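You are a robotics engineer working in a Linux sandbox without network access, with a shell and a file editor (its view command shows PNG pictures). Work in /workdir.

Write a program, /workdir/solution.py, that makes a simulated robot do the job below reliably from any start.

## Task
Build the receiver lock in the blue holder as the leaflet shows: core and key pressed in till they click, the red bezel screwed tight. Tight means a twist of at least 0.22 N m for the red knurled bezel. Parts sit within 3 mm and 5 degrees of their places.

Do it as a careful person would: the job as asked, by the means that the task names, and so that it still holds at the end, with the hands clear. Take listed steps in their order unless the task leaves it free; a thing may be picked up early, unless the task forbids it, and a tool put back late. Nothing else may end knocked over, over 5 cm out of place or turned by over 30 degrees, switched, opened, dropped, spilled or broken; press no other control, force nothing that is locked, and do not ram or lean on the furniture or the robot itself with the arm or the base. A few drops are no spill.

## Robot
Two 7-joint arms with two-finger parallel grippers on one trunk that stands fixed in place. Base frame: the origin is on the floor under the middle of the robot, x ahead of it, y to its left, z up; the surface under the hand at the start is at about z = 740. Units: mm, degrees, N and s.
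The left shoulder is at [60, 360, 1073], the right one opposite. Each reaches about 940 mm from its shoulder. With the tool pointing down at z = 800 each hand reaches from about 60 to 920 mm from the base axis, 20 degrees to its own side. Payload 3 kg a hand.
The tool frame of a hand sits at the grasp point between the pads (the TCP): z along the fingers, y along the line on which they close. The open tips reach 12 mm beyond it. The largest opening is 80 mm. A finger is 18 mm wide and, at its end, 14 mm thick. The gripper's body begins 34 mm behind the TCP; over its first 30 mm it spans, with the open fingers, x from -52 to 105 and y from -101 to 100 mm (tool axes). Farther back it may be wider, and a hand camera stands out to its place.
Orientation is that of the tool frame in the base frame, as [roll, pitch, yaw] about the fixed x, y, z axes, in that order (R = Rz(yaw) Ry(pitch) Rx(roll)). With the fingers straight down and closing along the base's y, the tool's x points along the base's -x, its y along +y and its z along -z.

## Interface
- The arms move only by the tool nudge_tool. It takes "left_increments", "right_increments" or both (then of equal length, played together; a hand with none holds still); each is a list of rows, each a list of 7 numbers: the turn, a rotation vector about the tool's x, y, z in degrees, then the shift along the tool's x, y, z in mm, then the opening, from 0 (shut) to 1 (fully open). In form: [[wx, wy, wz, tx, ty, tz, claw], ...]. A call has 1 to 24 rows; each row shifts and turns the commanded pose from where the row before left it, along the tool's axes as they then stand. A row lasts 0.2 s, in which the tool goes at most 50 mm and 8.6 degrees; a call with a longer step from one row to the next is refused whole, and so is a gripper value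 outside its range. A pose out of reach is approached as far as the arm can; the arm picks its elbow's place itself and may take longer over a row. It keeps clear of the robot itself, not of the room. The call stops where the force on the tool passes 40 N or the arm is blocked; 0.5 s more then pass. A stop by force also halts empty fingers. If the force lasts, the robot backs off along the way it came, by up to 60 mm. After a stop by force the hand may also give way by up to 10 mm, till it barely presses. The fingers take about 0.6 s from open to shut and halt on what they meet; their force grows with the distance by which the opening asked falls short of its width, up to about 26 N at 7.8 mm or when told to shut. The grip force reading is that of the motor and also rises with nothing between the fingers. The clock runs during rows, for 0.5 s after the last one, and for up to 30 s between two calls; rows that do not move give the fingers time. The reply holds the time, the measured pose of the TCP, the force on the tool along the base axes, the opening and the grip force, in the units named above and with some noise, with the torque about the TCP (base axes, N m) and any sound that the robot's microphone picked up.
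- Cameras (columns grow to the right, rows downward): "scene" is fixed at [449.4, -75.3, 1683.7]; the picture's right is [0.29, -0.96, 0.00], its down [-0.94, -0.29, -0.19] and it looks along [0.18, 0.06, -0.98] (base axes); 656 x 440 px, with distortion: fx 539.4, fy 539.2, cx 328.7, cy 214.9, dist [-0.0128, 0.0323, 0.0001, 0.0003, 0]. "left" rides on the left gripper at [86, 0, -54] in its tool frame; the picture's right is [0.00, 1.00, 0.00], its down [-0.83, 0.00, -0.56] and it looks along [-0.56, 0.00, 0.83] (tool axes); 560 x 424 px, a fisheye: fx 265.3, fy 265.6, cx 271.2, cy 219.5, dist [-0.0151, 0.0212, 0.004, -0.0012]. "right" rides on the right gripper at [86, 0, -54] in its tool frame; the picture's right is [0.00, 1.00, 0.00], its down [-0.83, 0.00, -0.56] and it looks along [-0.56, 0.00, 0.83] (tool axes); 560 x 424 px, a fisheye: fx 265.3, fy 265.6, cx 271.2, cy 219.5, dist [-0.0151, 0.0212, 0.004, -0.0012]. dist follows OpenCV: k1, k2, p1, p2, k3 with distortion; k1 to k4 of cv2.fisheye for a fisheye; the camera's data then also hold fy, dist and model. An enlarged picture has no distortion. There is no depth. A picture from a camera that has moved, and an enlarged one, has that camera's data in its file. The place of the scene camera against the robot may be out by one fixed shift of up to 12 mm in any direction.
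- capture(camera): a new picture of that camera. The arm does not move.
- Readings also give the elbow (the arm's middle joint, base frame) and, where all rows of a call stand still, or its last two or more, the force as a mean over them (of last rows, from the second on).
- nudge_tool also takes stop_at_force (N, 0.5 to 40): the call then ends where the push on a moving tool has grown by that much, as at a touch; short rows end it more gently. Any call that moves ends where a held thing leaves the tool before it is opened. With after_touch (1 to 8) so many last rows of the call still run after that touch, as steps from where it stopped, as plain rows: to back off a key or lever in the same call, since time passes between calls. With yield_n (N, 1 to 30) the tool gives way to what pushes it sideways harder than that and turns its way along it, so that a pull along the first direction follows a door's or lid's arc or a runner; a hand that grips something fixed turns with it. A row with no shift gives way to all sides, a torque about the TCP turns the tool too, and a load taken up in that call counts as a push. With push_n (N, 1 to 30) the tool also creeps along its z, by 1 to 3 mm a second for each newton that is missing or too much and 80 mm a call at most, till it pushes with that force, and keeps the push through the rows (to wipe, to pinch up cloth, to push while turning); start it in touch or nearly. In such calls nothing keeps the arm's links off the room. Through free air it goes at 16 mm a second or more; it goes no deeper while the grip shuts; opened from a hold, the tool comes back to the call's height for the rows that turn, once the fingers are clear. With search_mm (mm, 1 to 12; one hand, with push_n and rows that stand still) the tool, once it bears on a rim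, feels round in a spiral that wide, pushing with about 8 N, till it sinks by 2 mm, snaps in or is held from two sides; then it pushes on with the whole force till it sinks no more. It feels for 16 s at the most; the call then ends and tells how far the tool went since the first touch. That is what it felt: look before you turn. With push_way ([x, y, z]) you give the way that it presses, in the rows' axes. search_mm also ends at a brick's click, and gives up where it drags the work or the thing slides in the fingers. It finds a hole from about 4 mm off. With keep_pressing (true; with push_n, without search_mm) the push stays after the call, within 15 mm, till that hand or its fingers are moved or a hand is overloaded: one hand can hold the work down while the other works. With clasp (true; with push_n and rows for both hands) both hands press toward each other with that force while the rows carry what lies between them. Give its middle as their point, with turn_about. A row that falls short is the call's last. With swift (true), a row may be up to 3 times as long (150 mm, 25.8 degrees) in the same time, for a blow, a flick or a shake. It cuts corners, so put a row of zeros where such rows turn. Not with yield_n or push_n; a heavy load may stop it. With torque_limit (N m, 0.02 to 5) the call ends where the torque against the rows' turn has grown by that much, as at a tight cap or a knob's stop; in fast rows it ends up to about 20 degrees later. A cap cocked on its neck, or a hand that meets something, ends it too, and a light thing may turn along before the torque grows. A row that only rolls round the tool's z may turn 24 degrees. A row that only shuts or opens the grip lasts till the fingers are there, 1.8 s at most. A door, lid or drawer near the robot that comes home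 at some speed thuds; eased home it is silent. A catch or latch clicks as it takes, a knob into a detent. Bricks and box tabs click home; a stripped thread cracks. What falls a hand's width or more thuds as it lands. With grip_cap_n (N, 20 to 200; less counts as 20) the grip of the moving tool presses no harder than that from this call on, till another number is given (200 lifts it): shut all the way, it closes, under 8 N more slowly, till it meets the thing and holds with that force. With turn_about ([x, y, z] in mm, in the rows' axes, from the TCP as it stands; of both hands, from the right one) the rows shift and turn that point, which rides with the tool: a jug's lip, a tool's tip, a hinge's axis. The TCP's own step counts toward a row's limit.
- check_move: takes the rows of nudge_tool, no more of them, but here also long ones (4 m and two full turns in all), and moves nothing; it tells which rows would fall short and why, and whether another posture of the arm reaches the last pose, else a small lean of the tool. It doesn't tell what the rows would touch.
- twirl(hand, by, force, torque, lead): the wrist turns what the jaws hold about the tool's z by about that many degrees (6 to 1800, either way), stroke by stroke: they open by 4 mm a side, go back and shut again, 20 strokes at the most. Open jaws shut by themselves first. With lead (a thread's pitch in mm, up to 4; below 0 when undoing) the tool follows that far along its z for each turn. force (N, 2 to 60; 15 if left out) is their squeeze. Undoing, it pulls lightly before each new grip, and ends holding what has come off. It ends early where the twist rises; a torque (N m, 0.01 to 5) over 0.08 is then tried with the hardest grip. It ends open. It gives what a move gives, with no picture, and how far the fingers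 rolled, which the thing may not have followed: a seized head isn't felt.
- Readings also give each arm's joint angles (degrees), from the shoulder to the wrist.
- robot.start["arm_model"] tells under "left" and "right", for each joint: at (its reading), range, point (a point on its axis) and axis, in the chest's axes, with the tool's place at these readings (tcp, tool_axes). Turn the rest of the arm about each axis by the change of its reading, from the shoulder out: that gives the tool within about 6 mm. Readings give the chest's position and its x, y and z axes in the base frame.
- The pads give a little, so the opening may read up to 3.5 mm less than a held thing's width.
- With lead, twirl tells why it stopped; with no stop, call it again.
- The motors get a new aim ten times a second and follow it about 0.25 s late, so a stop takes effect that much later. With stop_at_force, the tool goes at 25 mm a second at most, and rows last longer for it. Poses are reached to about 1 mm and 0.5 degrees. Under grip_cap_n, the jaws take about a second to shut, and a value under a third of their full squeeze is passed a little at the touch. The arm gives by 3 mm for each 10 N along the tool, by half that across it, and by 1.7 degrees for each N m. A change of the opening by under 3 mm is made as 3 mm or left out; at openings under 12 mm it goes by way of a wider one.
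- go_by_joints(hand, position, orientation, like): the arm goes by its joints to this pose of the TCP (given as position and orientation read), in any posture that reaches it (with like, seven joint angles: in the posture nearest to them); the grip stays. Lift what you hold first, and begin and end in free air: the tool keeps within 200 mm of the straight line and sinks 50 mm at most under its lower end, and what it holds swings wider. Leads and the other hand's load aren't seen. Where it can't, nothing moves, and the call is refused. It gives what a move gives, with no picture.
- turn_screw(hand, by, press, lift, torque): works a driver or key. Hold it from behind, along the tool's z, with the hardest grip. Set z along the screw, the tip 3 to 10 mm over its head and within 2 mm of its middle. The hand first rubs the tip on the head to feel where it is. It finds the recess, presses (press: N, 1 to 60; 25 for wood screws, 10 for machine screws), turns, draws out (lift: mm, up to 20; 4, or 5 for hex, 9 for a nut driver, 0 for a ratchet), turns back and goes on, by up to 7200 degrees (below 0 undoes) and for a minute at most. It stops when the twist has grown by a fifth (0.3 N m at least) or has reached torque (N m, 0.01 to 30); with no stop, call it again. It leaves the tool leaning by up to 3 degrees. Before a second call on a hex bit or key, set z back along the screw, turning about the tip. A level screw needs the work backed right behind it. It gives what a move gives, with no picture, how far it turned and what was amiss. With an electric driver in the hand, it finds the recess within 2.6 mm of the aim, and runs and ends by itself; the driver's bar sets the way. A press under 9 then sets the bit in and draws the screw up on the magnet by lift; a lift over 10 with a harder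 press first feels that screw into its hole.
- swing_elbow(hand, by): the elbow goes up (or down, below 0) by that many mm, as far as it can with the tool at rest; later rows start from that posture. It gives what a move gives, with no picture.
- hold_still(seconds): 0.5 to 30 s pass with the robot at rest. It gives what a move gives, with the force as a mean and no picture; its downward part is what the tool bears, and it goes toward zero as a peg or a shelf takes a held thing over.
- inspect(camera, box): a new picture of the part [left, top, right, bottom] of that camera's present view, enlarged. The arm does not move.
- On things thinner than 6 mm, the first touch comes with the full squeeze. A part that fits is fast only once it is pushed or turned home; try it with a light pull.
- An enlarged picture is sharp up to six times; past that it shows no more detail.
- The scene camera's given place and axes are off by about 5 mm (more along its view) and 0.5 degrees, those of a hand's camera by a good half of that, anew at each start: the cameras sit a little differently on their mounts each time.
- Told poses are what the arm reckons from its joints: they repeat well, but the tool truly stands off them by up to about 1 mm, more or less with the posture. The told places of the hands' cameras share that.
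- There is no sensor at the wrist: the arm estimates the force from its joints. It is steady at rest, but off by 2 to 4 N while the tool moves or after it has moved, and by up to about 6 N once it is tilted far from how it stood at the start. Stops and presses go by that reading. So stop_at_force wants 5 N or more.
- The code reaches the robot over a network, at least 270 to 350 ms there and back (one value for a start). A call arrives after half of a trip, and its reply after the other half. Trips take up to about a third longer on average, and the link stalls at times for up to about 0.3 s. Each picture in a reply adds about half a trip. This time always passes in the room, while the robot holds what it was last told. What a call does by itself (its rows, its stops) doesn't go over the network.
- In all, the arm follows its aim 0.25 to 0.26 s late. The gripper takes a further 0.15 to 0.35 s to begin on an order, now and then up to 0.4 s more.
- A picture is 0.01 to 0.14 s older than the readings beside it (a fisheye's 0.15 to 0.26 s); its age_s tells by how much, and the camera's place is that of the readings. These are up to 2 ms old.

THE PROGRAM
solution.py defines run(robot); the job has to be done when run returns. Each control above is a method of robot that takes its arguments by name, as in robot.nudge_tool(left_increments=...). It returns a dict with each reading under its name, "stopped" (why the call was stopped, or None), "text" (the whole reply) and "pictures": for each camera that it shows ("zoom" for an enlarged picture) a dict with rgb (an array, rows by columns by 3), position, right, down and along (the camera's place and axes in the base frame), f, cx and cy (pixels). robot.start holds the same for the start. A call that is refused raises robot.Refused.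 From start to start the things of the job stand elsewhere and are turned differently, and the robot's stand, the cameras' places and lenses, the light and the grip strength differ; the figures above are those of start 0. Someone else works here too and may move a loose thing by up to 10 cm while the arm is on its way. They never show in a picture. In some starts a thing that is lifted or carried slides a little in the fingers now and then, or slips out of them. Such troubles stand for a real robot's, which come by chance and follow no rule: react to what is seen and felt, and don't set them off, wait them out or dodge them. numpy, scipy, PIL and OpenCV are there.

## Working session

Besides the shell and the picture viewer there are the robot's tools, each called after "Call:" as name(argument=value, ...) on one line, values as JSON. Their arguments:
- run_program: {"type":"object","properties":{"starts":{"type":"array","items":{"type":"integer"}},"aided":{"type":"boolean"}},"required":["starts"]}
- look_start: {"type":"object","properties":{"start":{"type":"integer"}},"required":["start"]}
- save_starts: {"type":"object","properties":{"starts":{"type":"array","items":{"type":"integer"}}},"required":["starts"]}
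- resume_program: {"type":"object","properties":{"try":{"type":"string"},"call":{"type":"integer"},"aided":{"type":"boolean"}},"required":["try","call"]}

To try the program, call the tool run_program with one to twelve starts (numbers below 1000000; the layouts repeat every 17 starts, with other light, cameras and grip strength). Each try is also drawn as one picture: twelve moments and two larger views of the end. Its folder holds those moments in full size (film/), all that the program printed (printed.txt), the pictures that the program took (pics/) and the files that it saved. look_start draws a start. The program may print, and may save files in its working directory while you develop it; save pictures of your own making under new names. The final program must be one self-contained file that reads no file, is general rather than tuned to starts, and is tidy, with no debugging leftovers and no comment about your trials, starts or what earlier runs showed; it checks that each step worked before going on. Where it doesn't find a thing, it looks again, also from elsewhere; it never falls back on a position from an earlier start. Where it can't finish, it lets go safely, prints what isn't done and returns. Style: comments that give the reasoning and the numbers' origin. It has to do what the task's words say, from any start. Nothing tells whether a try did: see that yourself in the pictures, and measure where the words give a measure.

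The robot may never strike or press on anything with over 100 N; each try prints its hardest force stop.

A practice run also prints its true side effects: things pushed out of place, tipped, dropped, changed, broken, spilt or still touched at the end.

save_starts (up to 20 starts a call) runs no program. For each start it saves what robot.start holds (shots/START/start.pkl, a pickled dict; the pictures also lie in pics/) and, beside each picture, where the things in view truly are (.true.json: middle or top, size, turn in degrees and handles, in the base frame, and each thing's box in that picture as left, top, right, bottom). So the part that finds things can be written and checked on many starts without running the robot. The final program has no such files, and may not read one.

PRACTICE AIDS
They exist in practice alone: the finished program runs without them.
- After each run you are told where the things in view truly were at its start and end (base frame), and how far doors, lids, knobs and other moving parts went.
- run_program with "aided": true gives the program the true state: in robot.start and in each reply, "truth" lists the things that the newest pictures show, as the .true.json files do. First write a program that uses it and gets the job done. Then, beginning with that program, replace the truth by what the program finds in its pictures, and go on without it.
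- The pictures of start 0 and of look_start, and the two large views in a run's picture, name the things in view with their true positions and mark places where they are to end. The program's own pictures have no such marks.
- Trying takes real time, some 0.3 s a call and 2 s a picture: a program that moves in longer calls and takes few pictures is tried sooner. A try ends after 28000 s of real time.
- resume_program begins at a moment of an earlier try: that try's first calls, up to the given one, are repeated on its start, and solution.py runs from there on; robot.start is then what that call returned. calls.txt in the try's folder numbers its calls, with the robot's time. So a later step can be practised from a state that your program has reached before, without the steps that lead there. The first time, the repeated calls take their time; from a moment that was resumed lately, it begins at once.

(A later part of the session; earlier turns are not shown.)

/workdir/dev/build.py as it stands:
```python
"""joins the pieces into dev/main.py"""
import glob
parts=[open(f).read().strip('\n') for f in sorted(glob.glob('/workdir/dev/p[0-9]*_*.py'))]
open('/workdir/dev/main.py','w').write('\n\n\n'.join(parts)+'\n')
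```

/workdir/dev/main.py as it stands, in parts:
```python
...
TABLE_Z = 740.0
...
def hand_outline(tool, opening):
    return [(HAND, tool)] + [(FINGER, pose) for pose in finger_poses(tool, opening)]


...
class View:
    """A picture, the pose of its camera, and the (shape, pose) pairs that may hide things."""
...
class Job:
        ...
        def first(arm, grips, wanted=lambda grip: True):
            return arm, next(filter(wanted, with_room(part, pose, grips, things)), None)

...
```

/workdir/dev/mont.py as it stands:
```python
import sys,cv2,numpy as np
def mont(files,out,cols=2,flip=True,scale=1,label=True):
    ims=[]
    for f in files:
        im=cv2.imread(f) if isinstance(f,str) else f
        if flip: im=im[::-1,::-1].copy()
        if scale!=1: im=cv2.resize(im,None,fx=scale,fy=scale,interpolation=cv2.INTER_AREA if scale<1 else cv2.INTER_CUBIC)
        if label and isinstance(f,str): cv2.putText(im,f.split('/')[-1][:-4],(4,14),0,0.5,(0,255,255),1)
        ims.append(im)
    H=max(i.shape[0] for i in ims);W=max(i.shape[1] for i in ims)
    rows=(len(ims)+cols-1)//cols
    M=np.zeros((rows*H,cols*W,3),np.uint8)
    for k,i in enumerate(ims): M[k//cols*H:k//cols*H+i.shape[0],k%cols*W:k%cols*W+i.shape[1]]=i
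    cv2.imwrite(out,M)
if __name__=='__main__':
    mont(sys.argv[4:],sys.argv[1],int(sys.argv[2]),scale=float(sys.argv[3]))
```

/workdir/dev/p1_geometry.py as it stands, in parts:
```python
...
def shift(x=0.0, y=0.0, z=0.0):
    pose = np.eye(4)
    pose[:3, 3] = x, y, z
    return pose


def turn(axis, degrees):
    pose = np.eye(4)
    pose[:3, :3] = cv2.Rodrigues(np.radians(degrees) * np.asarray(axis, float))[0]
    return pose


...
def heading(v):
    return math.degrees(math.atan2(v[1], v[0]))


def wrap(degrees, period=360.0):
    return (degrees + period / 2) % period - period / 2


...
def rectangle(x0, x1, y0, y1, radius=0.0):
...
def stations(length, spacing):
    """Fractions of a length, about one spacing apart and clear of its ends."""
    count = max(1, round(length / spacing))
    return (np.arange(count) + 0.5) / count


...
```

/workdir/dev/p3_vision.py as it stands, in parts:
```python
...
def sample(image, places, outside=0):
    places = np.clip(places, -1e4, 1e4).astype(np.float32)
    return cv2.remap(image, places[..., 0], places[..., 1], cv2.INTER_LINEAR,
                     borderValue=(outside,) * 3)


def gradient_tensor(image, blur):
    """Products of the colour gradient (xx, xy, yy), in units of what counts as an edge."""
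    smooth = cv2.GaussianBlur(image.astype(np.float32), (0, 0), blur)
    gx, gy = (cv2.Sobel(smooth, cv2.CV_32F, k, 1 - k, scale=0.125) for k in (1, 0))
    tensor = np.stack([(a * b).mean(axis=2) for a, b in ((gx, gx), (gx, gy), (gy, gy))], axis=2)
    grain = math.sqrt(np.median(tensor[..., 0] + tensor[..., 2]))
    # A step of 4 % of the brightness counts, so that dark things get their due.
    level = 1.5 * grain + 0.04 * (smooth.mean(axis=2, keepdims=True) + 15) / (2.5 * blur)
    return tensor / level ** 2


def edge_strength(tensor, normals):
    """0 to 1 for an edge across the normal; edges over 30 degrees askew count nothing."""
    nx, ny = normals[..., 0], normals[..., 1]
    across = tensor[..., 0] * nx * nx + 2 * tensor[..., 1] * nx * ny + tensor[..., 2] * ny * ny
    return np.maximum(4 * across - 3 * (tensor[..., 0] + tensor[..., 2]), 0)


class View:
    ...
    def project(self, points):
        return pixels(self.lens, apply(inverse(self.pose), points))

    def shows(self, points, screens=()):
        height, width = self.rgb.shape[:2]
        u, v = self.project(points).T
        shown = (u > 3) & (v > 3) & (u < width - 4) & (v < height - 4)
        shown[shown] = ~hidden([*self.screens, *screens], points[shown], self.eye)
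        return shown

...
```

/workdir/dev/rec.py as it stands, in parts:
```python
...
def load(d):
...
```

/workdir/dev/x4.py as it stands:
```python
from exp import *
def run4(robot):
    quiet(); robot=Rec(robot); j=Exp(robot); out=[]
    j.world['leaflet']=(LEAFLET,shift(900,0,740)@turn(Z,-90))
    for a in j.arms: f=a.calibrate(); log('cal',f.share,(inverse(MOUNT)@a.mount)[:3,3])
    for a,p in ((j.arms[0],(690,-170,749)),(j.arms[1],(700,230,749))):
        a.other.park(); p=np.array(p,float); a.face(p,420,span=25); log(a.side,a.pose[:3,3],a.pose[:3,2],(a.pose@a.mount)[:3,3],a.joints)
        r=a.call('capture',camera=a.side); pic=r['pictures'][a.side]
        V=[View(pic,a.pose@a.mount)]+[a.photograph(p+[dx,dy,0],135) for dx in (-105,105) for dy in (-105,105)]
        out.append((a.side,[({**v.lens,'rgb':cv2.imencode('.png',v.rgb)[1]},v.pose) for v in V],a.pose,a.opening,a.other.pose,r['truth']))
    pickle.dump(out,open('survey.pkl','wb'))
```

Call:
run_program(starts=[2,3,4,5,6,7,8,9,10,11,12,13], aided=true)

```text
start 2: the program ran to its end; ended at 23 s after 18 calls; force stops 0; side effects: none; picture: runs/018_start2/film.png
truly, at the start (base frame, mm): blue lock holder middle [740.0, -118.0, 756.0], turned 90.0 degrees; chrome lock shell middle [624.0, 258.0, 779.0], turned 102.0 degrees; long steel pin middle [793.0, 262.0, 765.0], turned 2.0 degrees; dark plunger middle [854.0, 203.0, 750.0], turned 88.0 degrees; brass barrel middle [856.0, 287.0, 750.0], turned 3.0 degrees; rubber boot middle [662.0, 384.0, 759.0], turned 111.0 degrees; black faced core middle [630.0, 128.0, 754.0], turned -73.0 degrees; red knurled bezel middle [777.0, 380.0, 755.0], turned 125.0 degrees; orange key middle [651.0, 180.0, 775.0], turned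 -90.0 degrees; receiver parts board middle [715.0, 255.0, 752.0], turned -90.0 degrees
truly, at the end (base frame, mm): blue lock holder middle [740.0, -118.0, 756.0], turned 90.0 degrees; chrome lock shell middle [624.0, 258.0, 779.0], turned 102.0 degrees; long steel pin middle [793.0, 262.0, 765.0], turned 2.0 degrees; dark plunger middle [854.0, 203.0, 750.0], turned 88.0 degrees; brass barrel middle [856.0, 287.0, 750.0], turned 3.0 degrees; rubber boot middle [662.0, 384.0, 759.0], turned 111.0 degrees; black faced core middle [630.0, 128.0, 754.0], turned -73.0 degrees; red knurled bezel middle [777.0, 380.0, 755.0], turned 125.0 degrees; orange key middle [651.0, 180.0, 775.0], turned -90.0 degrees; green t-shirt middle [663.0, -547.0, 781.0], its own corners (two of the hem, then the upper outer ends) [[794.0, -548.0, 743.0], [647.0, -571.0, 742.0], [759.0, -442.0, 741.0], [748.0, -614.0, 741.0]], the middle of its top edge [532.0, -521.0, 748.0], 13% lying open; receiver parts board middle [715.0, 255.0, 752.0], turned -90.0 degrees; receiver lock leaflet middle [968.0, 38.0, 873.0], turned -89.0 degrees

start 3: the program ran to its end; ended at 21 s after 18 calls; force stops 0; side effects: none; picture: runs/018_start3/film.png
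truly, at the start (base frame, mm): blue lock holder middle [663.0, -221.0, 756.0], turned -53.0 degrees; chrome lock shell middle [637.0, 139.0, 779.0], turned 113.0 degrees; long steel pin middle [728.0, 64.0, 765.0], turned 3.0 degrees; dark plunger middle [629.0, 59.0, 759.0], turned -110.0 degrees; brass barrel middle [787.0, 50.0, 750.0], turned -95.0 degrees; rubber boot middle [583.0, 121.0, 762.0], turned -88.0 degrees; black faced core middle [652.0, -103.0, 748.0], turned 111.0 degrees; red knurled bezel middle [733.0, 183.0, 755.0], turned -44.0 degrees; orange key middle [590.0, -24.0, 775.0], turned -88.0 degrees; receiver parts board middle [651.0, 54.0, 752.0], turned -88.0 degrees
truly, at the end (base frame, mm): blue lock holder middle [663.0, -221.0, 756.0], turned -53.0 degrees; chrome lock shell middle [637.0, 139.0, 779.0], turned 113.0 degrees; long steel pin middle [728.0, 64.0, 765.0], turned 3.0 degrees; dark plunger middle [629.0, 59.0, 759.0], turned -110.0 degrees; brass barrel middle [787.0, 50.0, 750.0], turned -95.0 degrees; rubber boot middle [583.0, 121.0, 762.0], turned -88.0 degrees; black faced core middle [652.0, -103.0, 748.0], turned 111.0 degrees; red knurled bezel middle [733.0, 183.0, 755.0], turned -44.0 degrees; orange key middle [590.0, -24.0, 775.0], turned -88.0 degrees; receiver parts board middle [651.0, 54.0, 752.0], turned -88.0 degrees; green t-shirt middle [613.0, -747.0, 781.0], its own corners (two of the hem, then the upper outer ends) [[744.0, -748.0, 743.0], [597.0, -771.0, 742.0], [710.0, -642.0, 741.0], [698.0, -813.0, 741.0]], the middle of its top edge [483.0, -721.0, 748.0], 13% lying open

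start 4: the program ran to its end; ended at 20 s after 18 calls; force stops 0; side effects: none; picture: runs/018_start4/film.png
truly, at the start (base frame, mm): blue lock holder middle [638.0, -205.0, 756.0], turned 18.0 degrees; chrome lock shell middle [704.0, 1.0, 779.0], turned 153.0 degrees; long steel pin middle [720.0, 109.0, 765.0], turned -5.0 degrees; dark plunger middle [763.0, 200.0, 759.0], turned -24.0 degrees; brass barrel middle [717.0, 246.0, 750.0], turned 162.0 degrees; rubber boot middle [603.0, 214.0, 762.0], turned -159.0 degrees; black faced core middle [650.0, 212.0, 758.0], turned -151.0 degrees; red knurled bezel middle [631.0, 92.0, 756.0], turned 123.0 degrees; orange key middle [569.0, 48.0, 775.0], turned -98.0 degrees; receiver parts board middle [642.0, 113.0, 752.0], turned -98.0 degrees; receiver lock leaflet middle [913.0, -105.0, 873.0], turned -92.0 degrees
truly, at the end (base frame, mm): blue lock holder middle [638.0, -205.0, 756.0], turned 18.0 degrees; chrome lock shell middle [704.0, 1.0, 779.0], turned 153.0 degrees; long steel pin middle [720.0, 109.0, 765.0], turned -5.0 degrees; dark plunger middle [763.0, 200.0, 759.0], turned -24.0 degrees; brass barrel middle [717.0, 246.0, 750.0], turned 162.0 degrees; rubber boot middle [603.0, 214.0, 762.0], turned -159.0 degrees; black faced core middle [650.0, 212.0, 758.0], turned -151.0 degrees; red knurled bezel middle [631.0, 92.0, 756.0], turned 123.0 degrees; orange key middle [569.0, 48.0, 775.0], turned -98.0 degrees; green t-shirt middle [613.0, -697.0, 781.0], its own corners (two of the hem, then the upper outer ends) [[744.0, -698.0, 743.0], [597.0, -721.0, 742.0], [710.0, -592.0, 741.0], [698.0, -763.0, 741.0]], the middle of its top edge [483.0, -671.0,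 748.0], 13% lying open; receiver parts board middle [642.0, 113.0, 752.0], turned -98.0 degrees

start 5: the program ran to its end; ended at 21 s after 18 calls; force stops 0; side effects: none; picture: runs/018_start5/film.png
truly, at the start (base frame, mm): blue lock holder middle [655.0, -177.0, 756.0], turned -11.0 degrees; chrome lock shell middle [758.0, 286.0, 755.0], turned -178.0 degrees; long steel pin middle [793.0, 112.0, 765.0], turned 2.0 degrees; dark plunger middle [770.0, -42.0, 750.0], turned 3.0 degrees; brass barrel middle [819.0, -35.0, 753.0], turned -47.0 degrees; rubber boot middle [650.0, 175.0, 762.0], turned -90.0 degrees; black faced core middle [758.0, 154.0, 758.0], turned 28.0 degrees; red knurled bezel middle [686.0, 80.0, 756.0], turned -16.0 degrees; orange key middle [651.0, 30.0, 775.0], turned -90.0 degrees; receiver parts board middle [715.0, 105.0, 752.0], turned -90.0 degrees
truly, at the end (base frame, mm): blue lock holder middle [655.0, -177.0, 756.0], turned -11.0 degrees; chrome lock shell middle [758.0, 286.0, 755.0], turned -178.0 degrees; long steel pin middle [793.0, 112.0, 765.0], turned 2.0 degrees; dark plunger middle [770.0, -42.0, 750.0], turned 3.0 degrees; brass barrel middle [819.0, -35.0, 753.0], turned -47.0 degrees; rubber boot middle [650.0, 175.0, 762.0], turned -90.0 degrees; black faced core middle [758.0, 154.0, 758.0], turned 28.0 degrees; red knurled bezel middle [686.0, 80.0, 756.0], turned -16.0 degrees; orange key middle [651.0, 30.0, 775.0], turned -90.0 degrees; receiver parts board middle [715.0, 105.0, 752.0], turned -90.0 degrees; green t-shirt middle [663.0, -697.0, 781.0], its own corners (two of the hem, then the upper outer ends) [[794.0, -698.0, 743.0], [647.0, -721.0, 742.0],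 [760.0, -592.0, 741.0], [748.0, -763.0, 741.0]], the middle of its top edge [533.0, -671.0, 748.0], 13% lying open

start 6: the program ran to its end; ended at 21 s after 18 calls; force stops 0; side effects: none; picture: runs/018_start6/film.png
truly, at the start (base frame, mm): blue lock holder middle [622.0, -81.0, 756.0], turned -17.0 degrees; chrome lock shell middle [580.0, 210.0, 779.0], turned 101.0 degrees; long steel pin middle [743.0, 212.0, 765.0], turned 2.0 degrees; dark plunger middle [619.0, 305.0, 759.0], turned 130.0 degrees; brass barrel middle [757.0, 98.0, 762.0], turned 18.0 degrees; rubber boot middle [691.0, 72.0, 758.0], turned -104.0 degrees; black faced core middle [727.0, 353.0, 748.0], turned 68.0 degrees; red knurled bezel middle [635.0, 129.0, 756.0], turned 10.0 degrees; orange key middle [601.0, 130.0, 775.0], turned -90.0 degrees; receiver parts board middle [665.0, 205.0, 752.0], turned -90.0 degrees
truly, at the end (base frame, mm): blue lock holder middle [622.0, -81.0, 756.0], turned -17.0 degrees; chrome lock shell middle [580.0, 210.0, 779.0], turned 101.0 degrees; long steel pin middle [743.0, 212.0, 765.0], turned 2.0 degrees; dark plunger middle [619.0, 305.0, 759.0], turned 130.0 degrees; brass barrel middle [757.0, 98.0, 762.0], turned 18.0 degrees; rubber boot middle [691.0, 72.0, 758.0], turned -104.0 degrees; black faced core middle [727.0, 353.0, 748.0], turned 68.0 degrees; red knurled bezel middle [635.0, 129.0, 756.0], turned 10.0 degrees; orange key middle [601.0, 130.0, 775.0], turned -90.0 degrees; green t-shirt middle [613.0, -597.0, 781.0], its own corners (two of the hem, then the upper outer ends) [[744.0, -598.0, 743.0], [597.0, -621.0, 742.0], [709.0, -492.0, 741.0], [698.0, -664.0, 741.0]], the middle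 of its top edge [482.0, -571.0, 748.0], 13% lying open; receiver parts board middle [665.0, 205.0, 752.0], turned -90.0 degrees; receiver lock leaflet middle [917.0, -1.0, 873.0], turned -91.0 degrees

start 7: the program ran to its end; ended at 20 s after 18 calls; force stops 0; side effects: none; picture: runs/018_start7/film.png
truly, at the start (base frame, mm): blue lock holder middle [605.0, -240.0, 756.0], turned 44.0 degrees; chrome lock shell middle [737.0, 287.0, 755.0], turned -173.0 degrees; long steel pin middle [748.0, 117.0, 765.0], turned -2.0 degrees; dark plunger middle [580.0, 182.0, 759.0], turned 148.0 degrees; brass barrel middle [728.0, -2.0, 762.0], turned 5.0 degrees; rubber boot middle [600.0, -10.0, 759.0], turned 51.0 degrees; black faced core middle [681.0, 214.0, 758.0], turned 4.0 degrees; red knurled bezel middle [642.0, 87.0, 756.0], turned -74.0 degrees; orange key middle [601.0, 45.0, 775.0], turned -94.0 degrees; receiver parts board middle [670.0, 115.0, 752.0], turned -94.0 degrees
truly, at the end (base frame, mm): blue lock holder middle [605.0, -240.0, 756.0], turned 44.0 degrees; chrome lock shell middle [737.0, 287.0, 755.0], turned -173.0 degrees; long steel pin middle [748.0, 117.0, 765.0], turned -2.0 degrees; dark plunger middle [580.0, 182.0, 759.0], turned 148.0 degrees; brass barrel middle [728.0, -2.0, 762.0], turned 5.0 degrees; rubber boot middle [600.0, -10.0, 759.0], turned 51.0 degrees; black faced core middle [681.0, 214.0, 758.0], turned 4.0 degrees; red knurled bezel middle [642.0, 87.0, 756.0], turned -74.0 degrees; orange key middle [601.0, 45.0, 775.0], turned -94.0 degrees; green t-shirt middle [613.0, -697.0, 781.0], its own corners (two of the hem, then the upper outer ends) [[744.0, -698.0, 743.0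], [597.0, -721.0, 742.0], [710.0, -592.0, 741.0], [698.0, -763.0, 741.0]], the middle of its top edge [483.0, -671.0, 748.0], 13% lying open; receiver parts board middle [670.0, 115.0, 752.0], turned -94.0 degrees

start 8: the program ran to its end; ended at 23 s after 18 calls; force stops 0; side effects: none; picture: runs/018_start8/film.png
truly, at the start (base frame, mm): blue lock holder middle [606.0, -201.0, 756.0], turned -73.0 degrees; chrome lock shell middle [744.0, 163.0, 779.0], turned -21.0 degrees; long steel pin middle [743.0, 62.0, 765.0], turned 1.0 degrees; dark plunger middle [767.0, -106.0, 750.0], turned -125.0 degrees; brass barrel middle [608.0, 208.0, 750.0], turned -1.0 degrees; rubber boot middle [668.0, 144.0, 762.0], turned -117.0 degrees; black faced core middle [699.0, -58.0, 757.0], turned -95.0 degrees; red knurled bezel middle [604.0, 62.0, 756.0], turned -14.0 degrees; orange key middle [601.0, -20.0, 775.0], turned -90.0 degrees; receiver parts board middle [665.0, 55.0, 752.0], turned -90.0 degrees; receiver lock leaflet middle [919.0, -183.0, 873.0], turned -90.0 degrees
truly, at the end (base frame, mm): blue lock holder middle [606.0, -201.0, 756.0], turned -73.0 degrees; chrome lock shell middle [744.0, 163.0, 779.0], turned -21.0 degrees; long steel pin middle [743.0, 62.0, 765.0], turned 1.0 degrees; dark plunger middle [767.0, -106.0, 750.0], turned -125.0 degrees; brass barrel middle [608.0, 208.0, 750.0], turned -1.0 degrees; rubber boot middle [668.0, 144.0, 762.0], turned -117.0 degrees; black faced core middle [699.0, -58.0, 757.0], turned -95.0 degrees; red knurled bezel middle [604.0, 62.0, 756.0], turned -14.0 degrees; orange key middle [601.0, -20.0, 775.0], turned -90.0 degrees; receiver parts board middle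 [665.0, 55.0, 752.0], turned -90.0 degrees; green t-shirt middle [613.0, -747.0, 781.0], its own corners (two of the hem, then the upper outer ends) [[744.0, -748.0, 743.0], [597.0, -771.0, 742.0], [710.0, -642.0, 741.0], [698.0, -813.0, 741.0]], the middle of its top edge [483.0, -721.0, 748.0], 13% lying open

start 9: the program ran to its end; ended at 21 s after 18 calls; force stops 0; side effects: none; picture: runs/018_start9/film.png
truly, at the start (base frame, mm): blue lock holder middle [658.0, -65.0, 756.0], turned 16.0 degrees; chrome lock shell middle [665.0, 353.0, 779.0], turned 61.0 degrees; long steel pin middle [743.0, 262.0, 765.0], turned 1.0 degrees; dark plunger middle [773.0, 152.0, 759.0], turned 84.0 degrees; brass barrel middle [557.0, 209.0, 762.0], turned -88.0 degrees; rubber boot middle [713.0, 144.0, 762.0], turned 173.0 degrees; black faced core middle [636.0, 251.0, 758.0], turned 62.0 degrees; red knurled bezel middle [591.0, 124.0, 753.0], turned 162.0 degrees; orange key middle [601.0, 180.0, 775.0], turned -90.0 degrees; receiver parts board middle [665.0, 255.0, 752.0], turned -90.0 degrees
truly, at the end (base frame, mm): blue lock holder middle [658.0, -65.0, 756.0], turned 16.0 degrees; chrome lock shell middle [665.0, 353.0, 779.0], turned 61.0 degrees; long steel pin middle [743.0, 262.0, 765.0], turned 1.0 degrees; dark plunger middle [773.0, 152.0, 759.0], turned 84.0 degrees; brass barrel middle [557.0, 209.0, 762.0], turned -88.0 degrees; rubber boot middle [713.0, 144.0, 762.0], turned 173.0 degrees; black faced core middle [636.0, 251.0, 758.0], turned 62.0 degrees; red knurled bezel middle [591.0, 124.0, 753.0], turned 162.0 degrees; orange key middle [601.0, 180.0, 775.0], turned -90.0 degrees; green t-shirt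 middle [613.0, -547.0, 781.0], its own corners (two of the hem, then the upper outer ends) [[744.0, -548.0, 743.0], [597.0, -571.0, 742.0], [709.0, -442.0, 741.0], [698.0, -614.0, 741.0]], the middle of its top edge [482.0, -521.0, 748.0], 13% lying open; receiver parts board middle [665.0, 255.0, 752.0], turned -90.0 degrees; receiver lock leaflet middle [906.0, 74.0, 873.0], turned -88.0 degrees

start 10: the program ran to its end; ended at 21 s after 18 calls; force stops 0; side effects: none; picture: runs/018_start10/film.png
truly, at the start (base frame, mm): blue lock holder middle [732.0, -124.0, 756.0], turned -50.0 degrees; chrome lock shell middle [851.0, 274.0, 779.0], turned -158.0 degrees; long steel pin middle [843.0, 162.0, 765.0], turned 1.0 degrees; dark plunger middle [733.0, 131.0, 759.0], turned 160.0 degrees; brass barrel middle [732.0, 66.0, 762.0], turned 85.0 degrees; rubber boot middle [709.0, 250.0, 762.0], turned 39.0 degrees; black faced core middle [662.0, 177.0, 758.0], turned 9.0 degrees; red knurled bezel middle [822.0, 42.0, 756.0], turned -171.0 degrees; orange key middle [701.0, 80.0, 775.0], turned -90.0 degrees; receiver parts board middle [765.0, 155.0, 752.0], turned -90.0 degrees; green t-shirt middle [713.0, -647.0, 781.0], its own corners (two of the hem, then the upper outer ends) [[844.0, -648.0, 743.0], [697.0, -671.0, 742.0], [809.0, -542.0, 741.0], [798.0, -714.0, 741.0]], the middle of its top edge [582.0, -621.0, 748.0], 13% lying open
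truly, at the end (base frame, mm): blue lock holder middle [732.0, -124.0, 756.0], turned -50.0 degrees; chrome lock shell middle [851.0, 274.0, 779.0], turned -158.0 degrees; long steel pin middle [843.0, 162.0, 765.0], turned 1.0 degrees; dark plunger middle [733.0, 131.0, 759.0], turned 160.0 degrees; brass barrel middle [732.0, 66.0, 762.0], turned 85.0 degrees; rubber boot middle [709.0, 250.0, 762.0], turned 39.0 degrees; black faced core middle [662.0, 177.0, 758.0], turned 9.0 degrees; red knurled bezel middle [822.0, 42.0, 756.0], turned -171.0 degrees; orange key middle [701.0, 80.0, 775.0], turned -90.0 degrees; receiver parts board middle [765.0, 155.0, 752.0], turned -90.0 degrees; green t-shirt middle [713.0, -647.0, 781.0], its own corners (two of the hem, then the upper outer ends) [[844.0, -648.0, 743.0], [697.0, -671.0, 742.0], [809.0, -542.0, 741.0], [798.0, -714.0, 741.0]], the middle of its top edge [582.0, -621.0, 748.0], 13% lying open

start 11: the program ran to its end; ended at 21 s after 18 calls; force stops 0; side effects: none; picture: runs/018_start11/film.png
truly, at the start (base frame, mm): blue lock holder middle [711.0, -179.0, 756.0], turned 131.0 degrees; chrome lock shell middle [807.0, -32.0, 775.0], turned -65.0 degrees; long steel pin middle [793.0, 112.0, 765.0], turned 3.0 degrees; dark plunger middle [743.0, 162.0, 759.0], turned -153.0 degrees; brass barrel middle [703.0, 224.0, 762.0], turned -177.0 degrees; rubber boot middle [659.0, 217.0, 762.0], turned 82.0 degrees; black faced core middle [717.0, 45.0, 758.0], turned -25.0 degrees; red knurled bezel middle [668.0, 125.0, 756.0], turned 94.0 degrees; orange key middle [651.0, 30.0, 775.0], turned -90.0 degrees; receiver parts board middle [715.0, 105.0, 752.0],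 turned -90.0 degrees
truly, at the end (base frame, mm): blue lock holder middle [711.0, -179.0, 756.0], turned 131.0 degrees; chrome lock shell middle [807.0, -32.0, 775.0], turned -65.0 degrees; long steel pin middle [793.0, 112.0, 765.0], turned 3.0 degrees; dark plunger middle [743.0, 162.0, 759.0], turned -153.0 degrees; brass barrel middle [703.0, 224.0, 762.0], turned -177.0 degrees; rubber boot middle [659.0, 217.0, 762.0], turned 82.0 degrees; black faced core middle [717.0, 45.0, 758.0], turned -25.0 degrees; red knurled bezel middle [668.0, 125.0, 756.0], turned 94.0 degrees; orange key middle [651.0, 30.0, 775.0], turned -90.0 degrees; receiver parts board middle [715.0, 105.0, 752.0], turned -90.0 degrees; green t-shirt middle [663.0, -697.0, 781.0], its own corners (two of the hem, then the upper outer ends) [[794.0, -698.0, 743.0], [647.0, -721.0, 742.0], [760.0, -592.0, 741.0], [748.0, -763.0, 741.0]], the middle of its top edge [533.0, -671.0, 748.0], 13% lying open; receiver lock leaflet middle [963.0, -43.0, 873.0], turned -88.0 degrees

start 12: the program ran to its end; ended at 19 s after 18 calls; force stops 0; side effects: none; picture: runs/018_start12/film.png
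truly, at the start (base frame, mm): blue lock holder middle [625.0, -143.0, 756.0], turned -36.0 degrees; chrome lock shell middle [568.0, 257.0, 779.0], turned -138.0 degrees; long steel pin middle [743.0, 212.0, 765.0], turned 1.0 degrees; dark plunger middle [707.0, 211.0, 759.0], turned -104.0 degrees; brass barrel middle [694.0, 350.0, 750.0], turned 14.0 degrees; rubber boot middle [603.0, 335.0, 759.0], turned 116.0 degrees; black faced core middle [659.0, 185.0, 758.0], turned -74.0 degrees; red knurled bezel middle [600.0, 200.0, 756.0], turned -90.0 degrees; orange key middle [601.0, 130.0, 775.0], turned -90.0 degrees; receiver parts board middle [665.0, 205.0, 752.0], turned -90.0 degrees; receiver lock leaflet middle [909.0, 17.0, 873.0], turned -88.0 degrees
truly, at the end (base frame, mm): blue lock holder middle [625.0, -143.0, 756.0], turned -36.0 degrees; chrome lock shell middle [568.0, 257.0, 779.0], turned -138.0 degrees; long steel pin middle [743.0, 212.0, 765.0], turned 1.0 degrees; dark plunger middle [707.0, 211.0, 759.0], turned -104.0 degrees; brass barrel middle [694.0, 350.0, 750.0], turned 14.0 degrees; rubber boot middle [603.0, 335.0, 759.0], turned 116.0 degrees; black faced core middle [659.0, 185.0, 758.0], turned -74.0 degrees; red knurled bezel middle [600.0, 200.0, 756.0], turned -90.0 degrees; orange key middle [601.0, 130.0, 775.0], turned -90.0 degrees; green t-shirt middle [613.0, -597.0, 781.0], its own corners (two of the hem, then the upper outer ends) [[744.0, -598.0, 743.0], [597.0, -621.0, 742.0], [709.0, -492.0, 741.0], [698.0, -664.0, 741.0]], the middle of its top edge [482.0, -571.0, 748.0], 13% lying open; receiver parts board middle [665.0, 205.0, 752.0], turned -90.0 degrees; receiver lock leaflet middle [909.0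, 17.0, 873.0], turned -88.0 degrees

start 13: the program ran to its end; ended at 20 s after 18 calls; force stops 0; side effects: none; picture: runs/018_start13/film.png
truly, at the start (base frame, mm): blue lock holder middle [662.0, -140.0, 756.0], turned -179.0 degrees; chrome lock shell middle [683.0, 221.0, 779.0], turned 106.0 degrees; long steel pin middle [735.0, 165.0, 765.0], turned 7.0 degrees; dark plunger middle [733.0, 258.0, 759.0], turned 161.0 degrees; brass barrel middle [709.0, 42.0, 762.0], turned -35.0 degrees; rubber boot middle [603.0, 250.0, 762.0], turned 49.0 degrees; black faced core middle [645.0, 52.0, 758.0], turned -165.0 degrees; red knurled bezel middle [586.0, 125.0, 756.0], turned 12.0 degrees; orange key middle [602.0, 71.0, 775.0], turned -85.0 degrees; receiver parts board middle [658.0, 151.0, 752.0], turned -85.0 degrees
truly, at the end (base frame, mm): blue lock holder middle [662.0, -140.0, 756.0], turned -179.0 degrees; chrome lock shell middle [683.0, 221.0, 779.0], turned 106.0 degrees; long steel pin middle [735.0, 165.0, 765.0], turned 7.0 degrees; dark plunger middle [733.0, 258.0, 759.0], turned 161.0 degrees; brass barrel middle [709.0, 42.0, 762.0], turned -35.0 degrees; rubber boot middle [603.0, 250.0, 762.0], turned 49.0 degrees; black faced core middle [645.0, 52.0, 758.0], turned -165.0 degrees; red knurled bezel middle [586.0, 125.0, 756.0], turned 12.0 degrees; orange key middle [602.0, 71.0, 775.0], turned -85.0 degrees; green t-shirt middle [613.0, -647.0, 781.0], its own corners (two of the hem, then the upper outer ends) [[744.0, -648.0, 743.0], [597.0, -671.0, 742.0], [710.0, -542.0, 741.0], [698.0, -713.0, 741.0]], the middle of its top edge [483.0, -621.0, 748.0], 13% lying open; receiver parts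 board middle [658.0, 151.0, 752.0], turned -85.0 degrees; receiver lock leaflet middle [914.0, -5.0, 873.0], turned -88.0 degrees
```

Call:
run_program(starts=[14,15,16], aided=true)

```text
start 14: the program ran to its end; ended at 19 s after 18 calls; force stops 0; side effects: none; picture: runs/019_start14/film.png
truly, at the start (base frame, mm): blue lock holder middle [781.0, -32.0, 756.0], turned 96.0 degrees; chrome lock shell middle [782.0, 335.0, 779.0], turned -90.0 degrees; long steel pin middle [850.0, 261.0, 765.0], turned 1.0 degrees; dark plunger middle [865.0, 141.0, 759.0], turned 161.0 degrees; brass barrel middle [690.0, 137.0, 762.0], turned -140.0 degrees; rubber boot middle [730.0, 387.0, 758.0], turned 32.0 degrees; black faced core middle [744.0, 161.0, 758.0], turned -63.0 degrees; red knurled bezel middle [686.0, 278.0, 756.0], turned 50.0 degrees; orange key middle [708.0, 180.0, 775.0], turned -90.0 degrees; receiver parts board middle [772.0, 255.0, 752.0], turned -90.0 degrees
truly, at the end (base frame, mm): blue lock holder middle [781.0, -32.0, 756.0], turned 96.0 degrees; chrome lock shell middle [782.0, 335.0, 779.0], turned -90.0 degrees; long steel pin middle [850.0, 261.0, 765.0], turned 1.0 degrees; dark plunger middle [865.0, 141.0, 759.0], turned 161.0 degrees; brass barrel middle [690.0, 137.0, 762.0], turned -140.0 degrees; rubber boot middle [730.0, 387.0, 758.0], turned 32.0 degrees; black faced core middle [744.0, 161.0, 758.0], turned -63.0 degrees; red knurled bezel middle [686.0, 278.0, 756.0], turned 50.0 degrees; orange key middle [708.0, 180.0, 775.0], turned -90.0 degrees; receiver parts board middle [772.0, 255.0, 752.0], turned -90.0 degrees; green t-shirt middle [713.0, -547.0, 781.0], its own corners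 (two of the hem, then the upper outer ends) [[844.0, -548.0, 743.0], [697.0, -571.0, 742.0], [809.0, -442.0, 741.0], [798.0, -614.0, 741.0]], the middle of its top edge [582.0, -521.0, 748.0], 13% lying open; receiver lock leaflet middle [1011.0, 88.0, 873.0], turned -92.0 degrees

start 15: the program ran to its end; ended at 20 s after 18 calls; force stops 0; side effects: none; picture: runs/019_start15/film.png
truly, at the start (base frame, mm): blue lock holder middle [613.0, -129.0, 756.0], turned 78.0 degrees; chrome lock shell middle [694.0, 110.0, 779.0], turned 79.0 degrees; long steel pin middle [743.0, 162.0, 765.0], turned 3.0 degrees; dark plunger middle [675.0, 220.0, 759.0], turned 31.0 degrees; brass barrel middle [607.0, 290.0, 750.0], turned -3.0 degrees; rubber boot middle [543.0, 212.0, 758.0], turned -1.0 degrees; black faced core middle [646.0, 63.0, 758.0], turned 48.0 degrees; red knurled bezel middle [583.0, 128.0, 756.0], turned -157.0 degrees; orange key middle [601.0, 80.0, 775.0], turned -90.0 degrees; receiver parts board middle [665.0, 155.0, 752.0], turned -90.0 degrees
truly, at the end (base frame, mm): blue lock holder middle [613.0, -129.0, 756.0], turned 78.0 degrees; chrome lock shell middle [694.0, 110.0, 779.0], turned 79.0 degrees; long steel pin middle [743.0, 162.0, 765.0], turned 3.0 degrees; dark plunger middle [675.0, 220.0, 759.0], turned 31.0 degrees; brass barrel middle [607.0, 290.0, 750.0], turned -3.0 degrees; rubber boot middle [543.0, 212.0, 758.0], turned -1.0 degrees; black faced core middle [646.0, 63.0, 758.0], turned 48.0 degrees; red knurled bezel middle [583.0, 128.0, 756.0], turned -157.0 degrees; orange key middle [601.0, 80.0, 775.0], turned -90.0 degrees; green t-shirt middle [613.0, -647.0, 781.0],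 its own corners (two of the hem, then the upper outer ends) [[744.0, -648.0, 743.0], [597.0, -671.0, 742.0], [710.0, -542.0, 741.0], [698.0, -713.0, 741.0]], the middle of its top edge [483.0, -621.0, 748.0], 13% lying open; receiver parts board middle [665.0, 155.0, 752.0], turned -90.0 degrees; receiver lock leaflet middle [919.0, -48.0, 873.0], turned -91.0 degrees

start 16: the program ran to its end; ended at 20 s after 18 calls; force stops 0; side effects: none; picture: runs/019_start16/film.png
truly, at the start (base frame, mm): blue lock holder middle [681.0, -28.0, 756.0], turned -140.0 degrees; chrome lock shell middle [696.0, 371.0, 779.0], turned 89.0 degrees; long steel pin middle [793.0, 270.0, 765.0], turned 5.0 degrees; dark plunger middle [679.0, 143.0, 759.0], turned 98.0 degrees; brass barrel middle [632.0, 405.0, 750.0], turned -174.0 degrees; rubber boot middle [690.0, 230.0, 762.0], turned -46.0 degrees; black faced core middle [651.0, 116.0, 748.0], turned -47.0 degrees; red knurled bezel middle [790.0, 167.0, 756.0], turned -127.0 degrees; orange key middle [657.0, 179.0, 775.0], turned -86.0 degrees; receiver parts board middle [715.0, 258.0, 752.0], turned -86.0 degrees; receiver lock leaflet middle [959.0, 50.0, 873.0], turned -92.0 degrees
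truly, at the end (base frame, mm): blue lock holder middle [681.0, -28.0, 756.0], turned -140.0 degrees; chrome lock shell middle [696.0, 371.0, 779.0], turned 89.0 degrees; long steel pin middle [793.0, 270.0, 765.0], turned 5.0 degrees; dark plunger middle [679.0, 143.0, 759.0], turned 98.0 degrees; brass barrel middle [632.0, 405.0, 750.0], turned -174.0 degrees; rubber boot middle [690.0, 230.0, 762.0], turned -46.0 degrees; black faced core middle [651.0, 116.0, 748.0], turned -47.0 degrees; red knurled bezel middle [790.0, 167.0, 756.0], turned -127.0 degrees; orange key middle [657.0, 179.0, 775.0], turned -86.0 degrees; green t-shirt middle [663.0, -547.0, 781.0], its own corners (two of the hem, then the upper outer ends) [[794.0, -548.0, 743.0], [647.0, -571.0, 742.0], [759.0, -442.0, 741.0], [748.0, -614.0, 741.0]], the middle of its top edge [532.0, -521.0, 748.0], 13% lying open; receiver parts board middle [715.0, 258.0, 752.0], turned -86.0 degrees; receiver lock leaflet middle [959.0, 50.0, 873.0], turned -92.0 degrees
```

```bash
cd /workdir
cat > dev/sv.py <<'E'
import sys; sys.path.insert(0,'/workdir/dev')
from main import *
import pickle,glob
np.set_printoptions(precision=2,suppress=True,linewidth=160)
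def survey(k):
    f=sorted(glob.glob(f'/workdir/runs/*_start{k}/survey.pkl'))[0]; out=[]; T={}
    for side,V,tool,op,other,truth in pickle.load(open(f,'rb')):
        out.append([View({**l,'rgb':cv2.imdecode(l['rgb'],1)},p,hand_outline(tool,op)+hand_outline(other,80)) for l,p in V])
        T.update({t['name'].split()[-1]:t for t in truth})
    return out,T
E
python3 - <<'E'
import sys; sys.path.insert(0,'/workdir/dev')
from sv import *
from mont import mont
I=[]
for k in (2,5):
    V,T=survey(k); I+=[v.rgb[...,::-1] for vs in V for v in vs]; print([v.rgb.shape for v in V[1]],[(round(v.lens['f']),round(v.lens['cx']),round(v.lens['cy'])) for v in V[1]])
mont(I,'/workdir/tmp/m.png',5,flip=False,scale=.6)
E
```

```text
[(424, 560, 3), (560, 560, 3), (560, 560, 3), (560, 560, 3), (560, 560, 3)] [(265, 271, 220), (830, 514, 339), (547, 500, 691), (842, 54, 340), (551, 66, 692)]
[(424, 560, 3), (560, 560, 3), (560, 560, 3), (560, 560, 3), (560, 560, 3)] [(265, 271, 220), (840, 514, 334), (545, 501, 689), (849, 54, 338), (554, 71, 693)]
```

View /workdir/tmp/m.png

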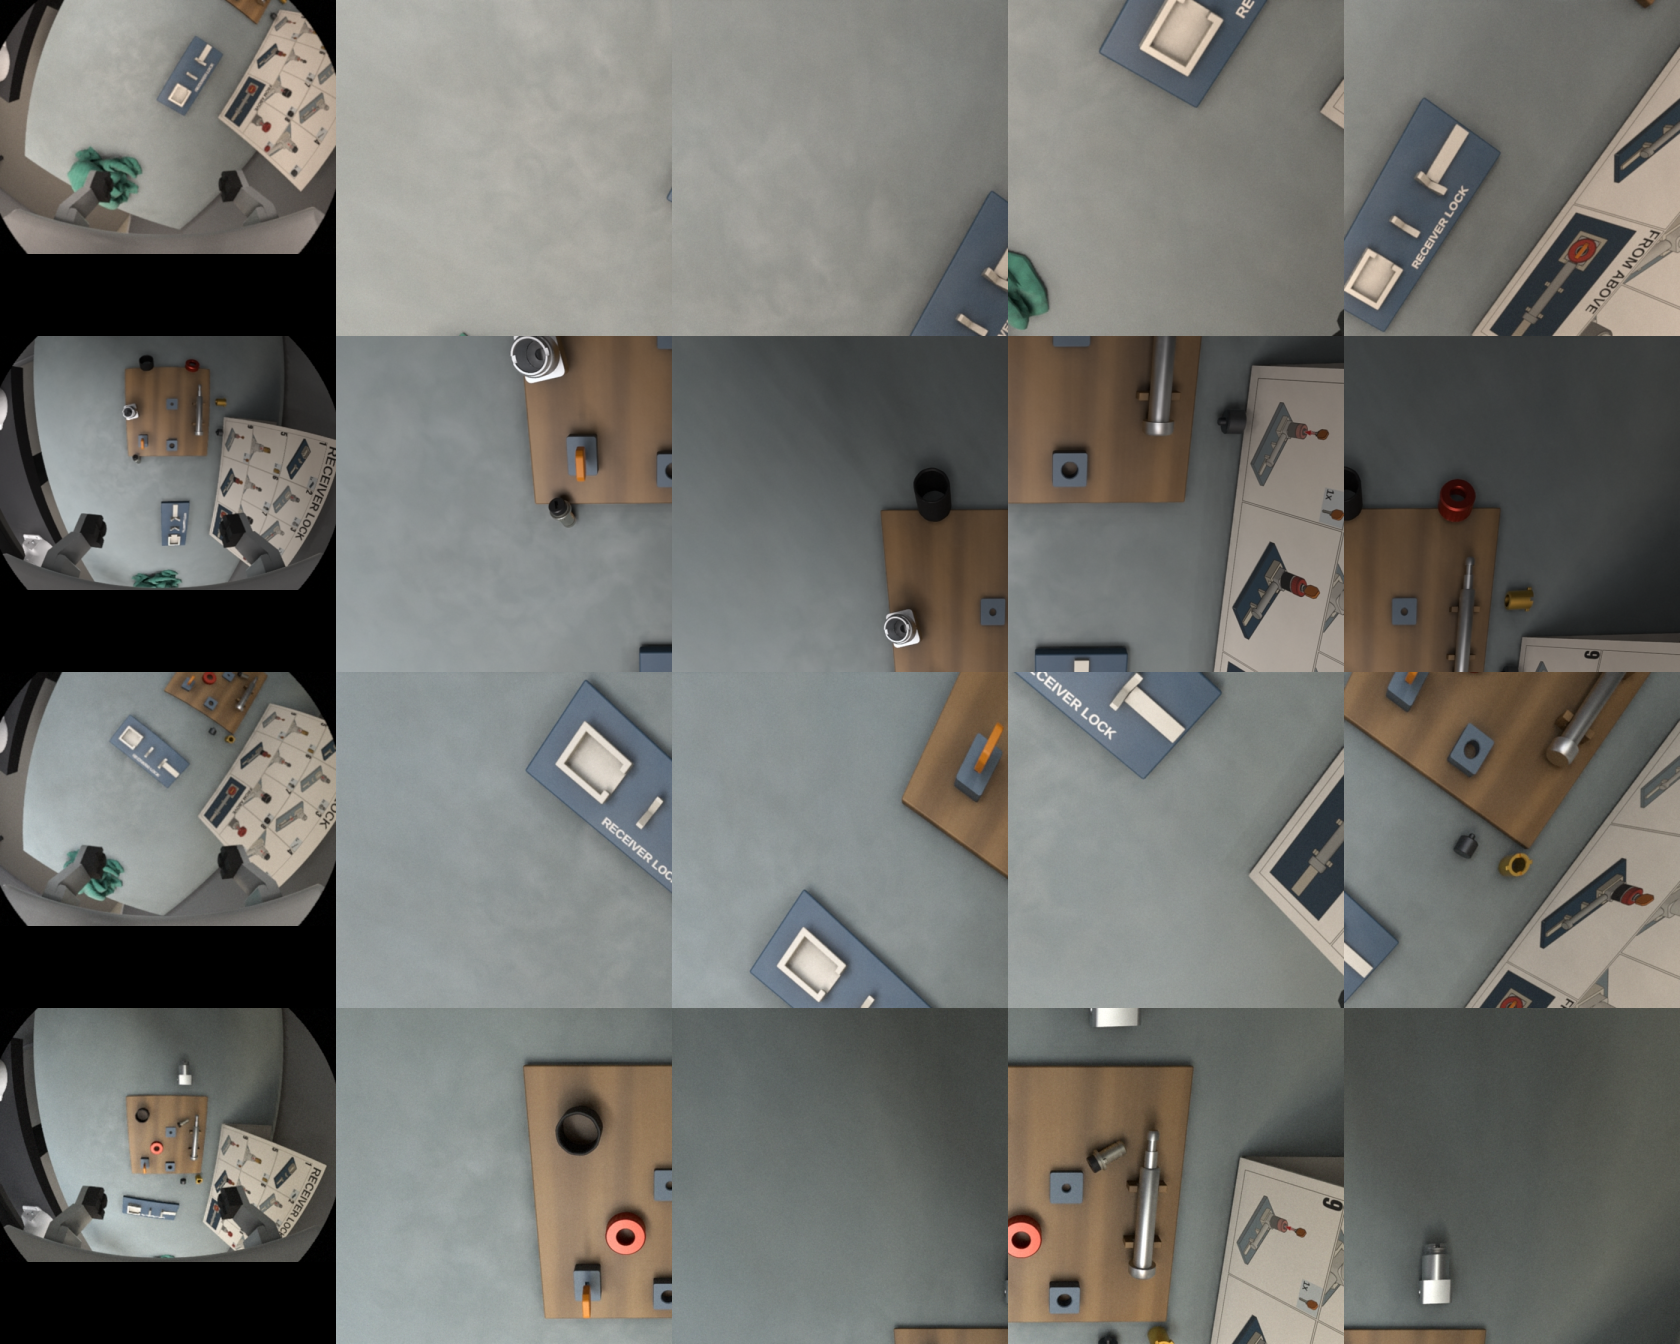

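```bash
cd /workdir; cat > dev/p4_search.py <<'E'
# ----------------------------------------------------------------------------
# Finding things on the table
# ----------------------------------------------------------------------------


def table_grid(cell, height):
    """Points over all of the table that the arms reach; rows go along y, columns along x."""
    x, y = np.meshgrid(np.arange(330, 1100, cell), np.arange(-480, 600, cell))
    return np.stack([x, y, np.full(x.shape, TABLE_Z + height)], axis=-1)


def peaks(image, apart, least):
    """The places (row, column) of the image's local maxima, highest first."""
    top = (image == cv2.dilate(image, np.ones((2 * apart + 1,) * 2))) & (image > least)
    return np.argwhere(top)[np.argsort(-image[top])]


def find_rectangles(views, x_span, y_span, height, yaws):
    """Poses, best first, at which the sides of a level rectangle lie on edges in the pictures."""
    cell = 3.0
    grid, tensors = table_grid(cell, height), []
    for view in views:
        shown = view.shows(grid.reshape(-1, 3)).reshape(grid.shape[:2]).astype(np.uint8)
        plan = sample(cv2.GaussianBlur(view.rgb, (0, 0), 0.7), view.project(grid))
        tensors.append(gradient_tensor(plan, 1.0, shown > 0)
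                       * cv2.erode(shown, np.ones((7, 7)))[..., None])
    corners, scores = np.array(rectangle(*x_span, *y_span)) / cell, []
    half = math.ceil(np.linalg.norm(corners, axis=1).max())
    for yaw in yaws:
        ends, score = corners @ turn(Z, yaw)[:2, :2].T + half, 0
        for k in (0, 1):
            power = np.max([edge_strength(tensor, turn(Z, yaw)[:2, 1 - k]) for tensor in tensors], 0)
            sides = np.zeros((2 * half + 1,) * 2, np.float32)
            for a, b in ((k, k + 1), (k + 2, (k + 3) % 4)):
                along = ends[a] + stations(300, 1)[:, None] * (ends[b] - ends[a])
                np.add.at(sides, tuple(np.rint(along).astype(int).T[::-1]), math.dist(ends[a], ends[b]))
            score += cv2.filter2D((power / (power + 1)).astype(np.float32), -1, sides,
                                  borderType=cv2.BORDER_CONSTANT)
        scores.append(score)
    best = np.argmax(scores, axis=0)
    return [shift(*grid[row, column, :2], TABLE_Z) @ turn(Z, yaws[best[row, column]])
            for row, column in peaks(np.max(scores, axis=0), 4, 0)[:8]]
E
python3 - <<'E'
s=open('/workdir/dev/p3_vision.py').read()
s=s.replace("def gradient_tensor(image, blur):","def gradient_tensor(image, blur, valid=...):").replace("np.median(tensor[..., 0] + tensor[..., 2]))","np.median((tensor[..., 0] + tensor[..., 2])[valid]))")
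open('/workdir/dev/p3_vision.py','w').write(s)
E
python3 dev/build.py; cat > dev/t12.py <<'E'
from sv import *
import time
for k in range(17):
    V,T=survey(k); W=[v[0] for v in V]; out=[]
    for n,xs,ys,h,yaws,per in (('holder',(-102.5,102.5),(-45,45),15,range(0,180,3),180),('board',(-120,120),(-110,110),9,range(0,180,3),180),('leaflet',(-210,210),(-96.5,-95),0,range(-126,-53,2),360)):
        t=time.time(); P=find_rectangles(W,xs,ys,h,yaws)
        if n not in T: out.append((n,'?',P[0][:2,3])); continue
        e=[(round(float(np.linalg.norm(p[:2,3]-T[n]['centre'][:2]))),round(wrap(heading(p[:3,0])-T[n]['yaw'],per))) for p in P]
        i=int(np.argmin([a+abs(b) for a,b in e])); out.append((n,i,e[i],round(time.time()-t,1)))
    print(k,out)
E
cd dev; python3 t12.py
```

```text
numpy/_core/fromnumeric.py:3860: RuntimeWarning: Mean of empty slice.
  return _methods._mean(a, axis=axis, dtype=dtype,
numpy/_core/_methods.py:144: RuntimeWarning: invalid value encountered in divide
  ret = ret.dtype.type(ret / rcount)
Traceback (most recent call last):
  File "/workdir/dev/t12.py", line 9, in <module>
    i=int(np.argmin([a+abs(b) for a,b in e])); out.append((n,i,e[i],round(time.time()-t,1)))
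          ~~~~~~~~~^^^^^^^^^^^^^^^^^^^^^^^^^
ValueError: attempt to get argmin of an empty sequence
```

```bash
cd /workdir/dev; sed -i 's/hand_outline(tool,op)+hand/hand_outline(tool,op)[1:]+hand/' sv.py; python3 t12.py
```

```text
0 [('holder', 0, (5, -1), 0.7), ('board', 0, (5, -1), 0.6), ('leaflet', 0, (2, 0), 0.5)]
1 [('holder', 0, (6, -2), 0.7), ('board', 0, (2, 0), 0.6), ('leaflet', 0, (1, 0), 0.5)]
2 [('holder', 0, (1, 0), 0.7), ('board', 0, (3, 0), 0.6), ('leaflet', 0, (1, -1), 0.5)]
3 [('holder', 0, (3, -1), 0.7), ('board', 0, (4, 1), 0.6), ('leaflet', 0, (4, 0), 0.4)]
4 [('holder', 0, (4, 0), 0.6), ('board', 0, (2, -1), 0.6), ('leaflet', 0, (3, 0), 0.4)]
5 [('holder', 0, (18, 2), 0.7), ('board', 0, (3, 0), 0.6), ('leaflet', 0, (2, 0), 0.4)]
6 [('holder', 0, (1, 2), 0.7), ('board', 0, (2, 0), 0.6), ('leaflet', 0, (5, 1), 0.4)]
7 [('holder', 0, (10, -2), 0.7), ('board', 0, (1, 1), 0.6), ('leaflet', 0, (7, -1), 0.4)]
8 [('holder', 0, (4, 1), 0.7), ('board', 0, (4, 0), 0.6), ('leaflet', 0, (9, 0), 0.5)]
9 [('holder', 0, (2, -1), 0.7), ('board', 2, (4, 0), 0.6), ('leaflet', 0, (2, 0), 0.5)]
10 [('holder', 0, (3, -1), 0.7), ('board', 0, (2, 0), 0.6), ('leaflet', 1, (3, 0), 0.5)]
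11 [('holder', 0, (2, -2), 0.7), ('board', 0, (3, 0), 0.6), ('leaflet', 0, (5, 0), 0.4)]
12 [('holder', 0, (4, 0), 0.7), ('board', 0, (2, 0), 0.6), ('leaflet', 0, (16, 0), 0.4)]
13 [('holder', 0, (1, -1), 0.7), ('board', 0, (2, 1), 0.6), ('leaflet', 0, (2, 0), 0.4)]
14 [('holder', 0, (4, 0), 0.6), ('board', 0, (6, 0), 0.6), ('leaflet', 1, (6, 0), 0.4)]
15 [('holder', 0, (4, 0), 0.6), ('board', 0, (2, 0), 0.6), ('leaflet', 0, (3, -1), 0.4)]
16 [('holder', 0, (1, -1), 0.6), ('board', 0, (2, -1), 0.6), ('leaflet', 0, (2, 0), 0.4)]
```

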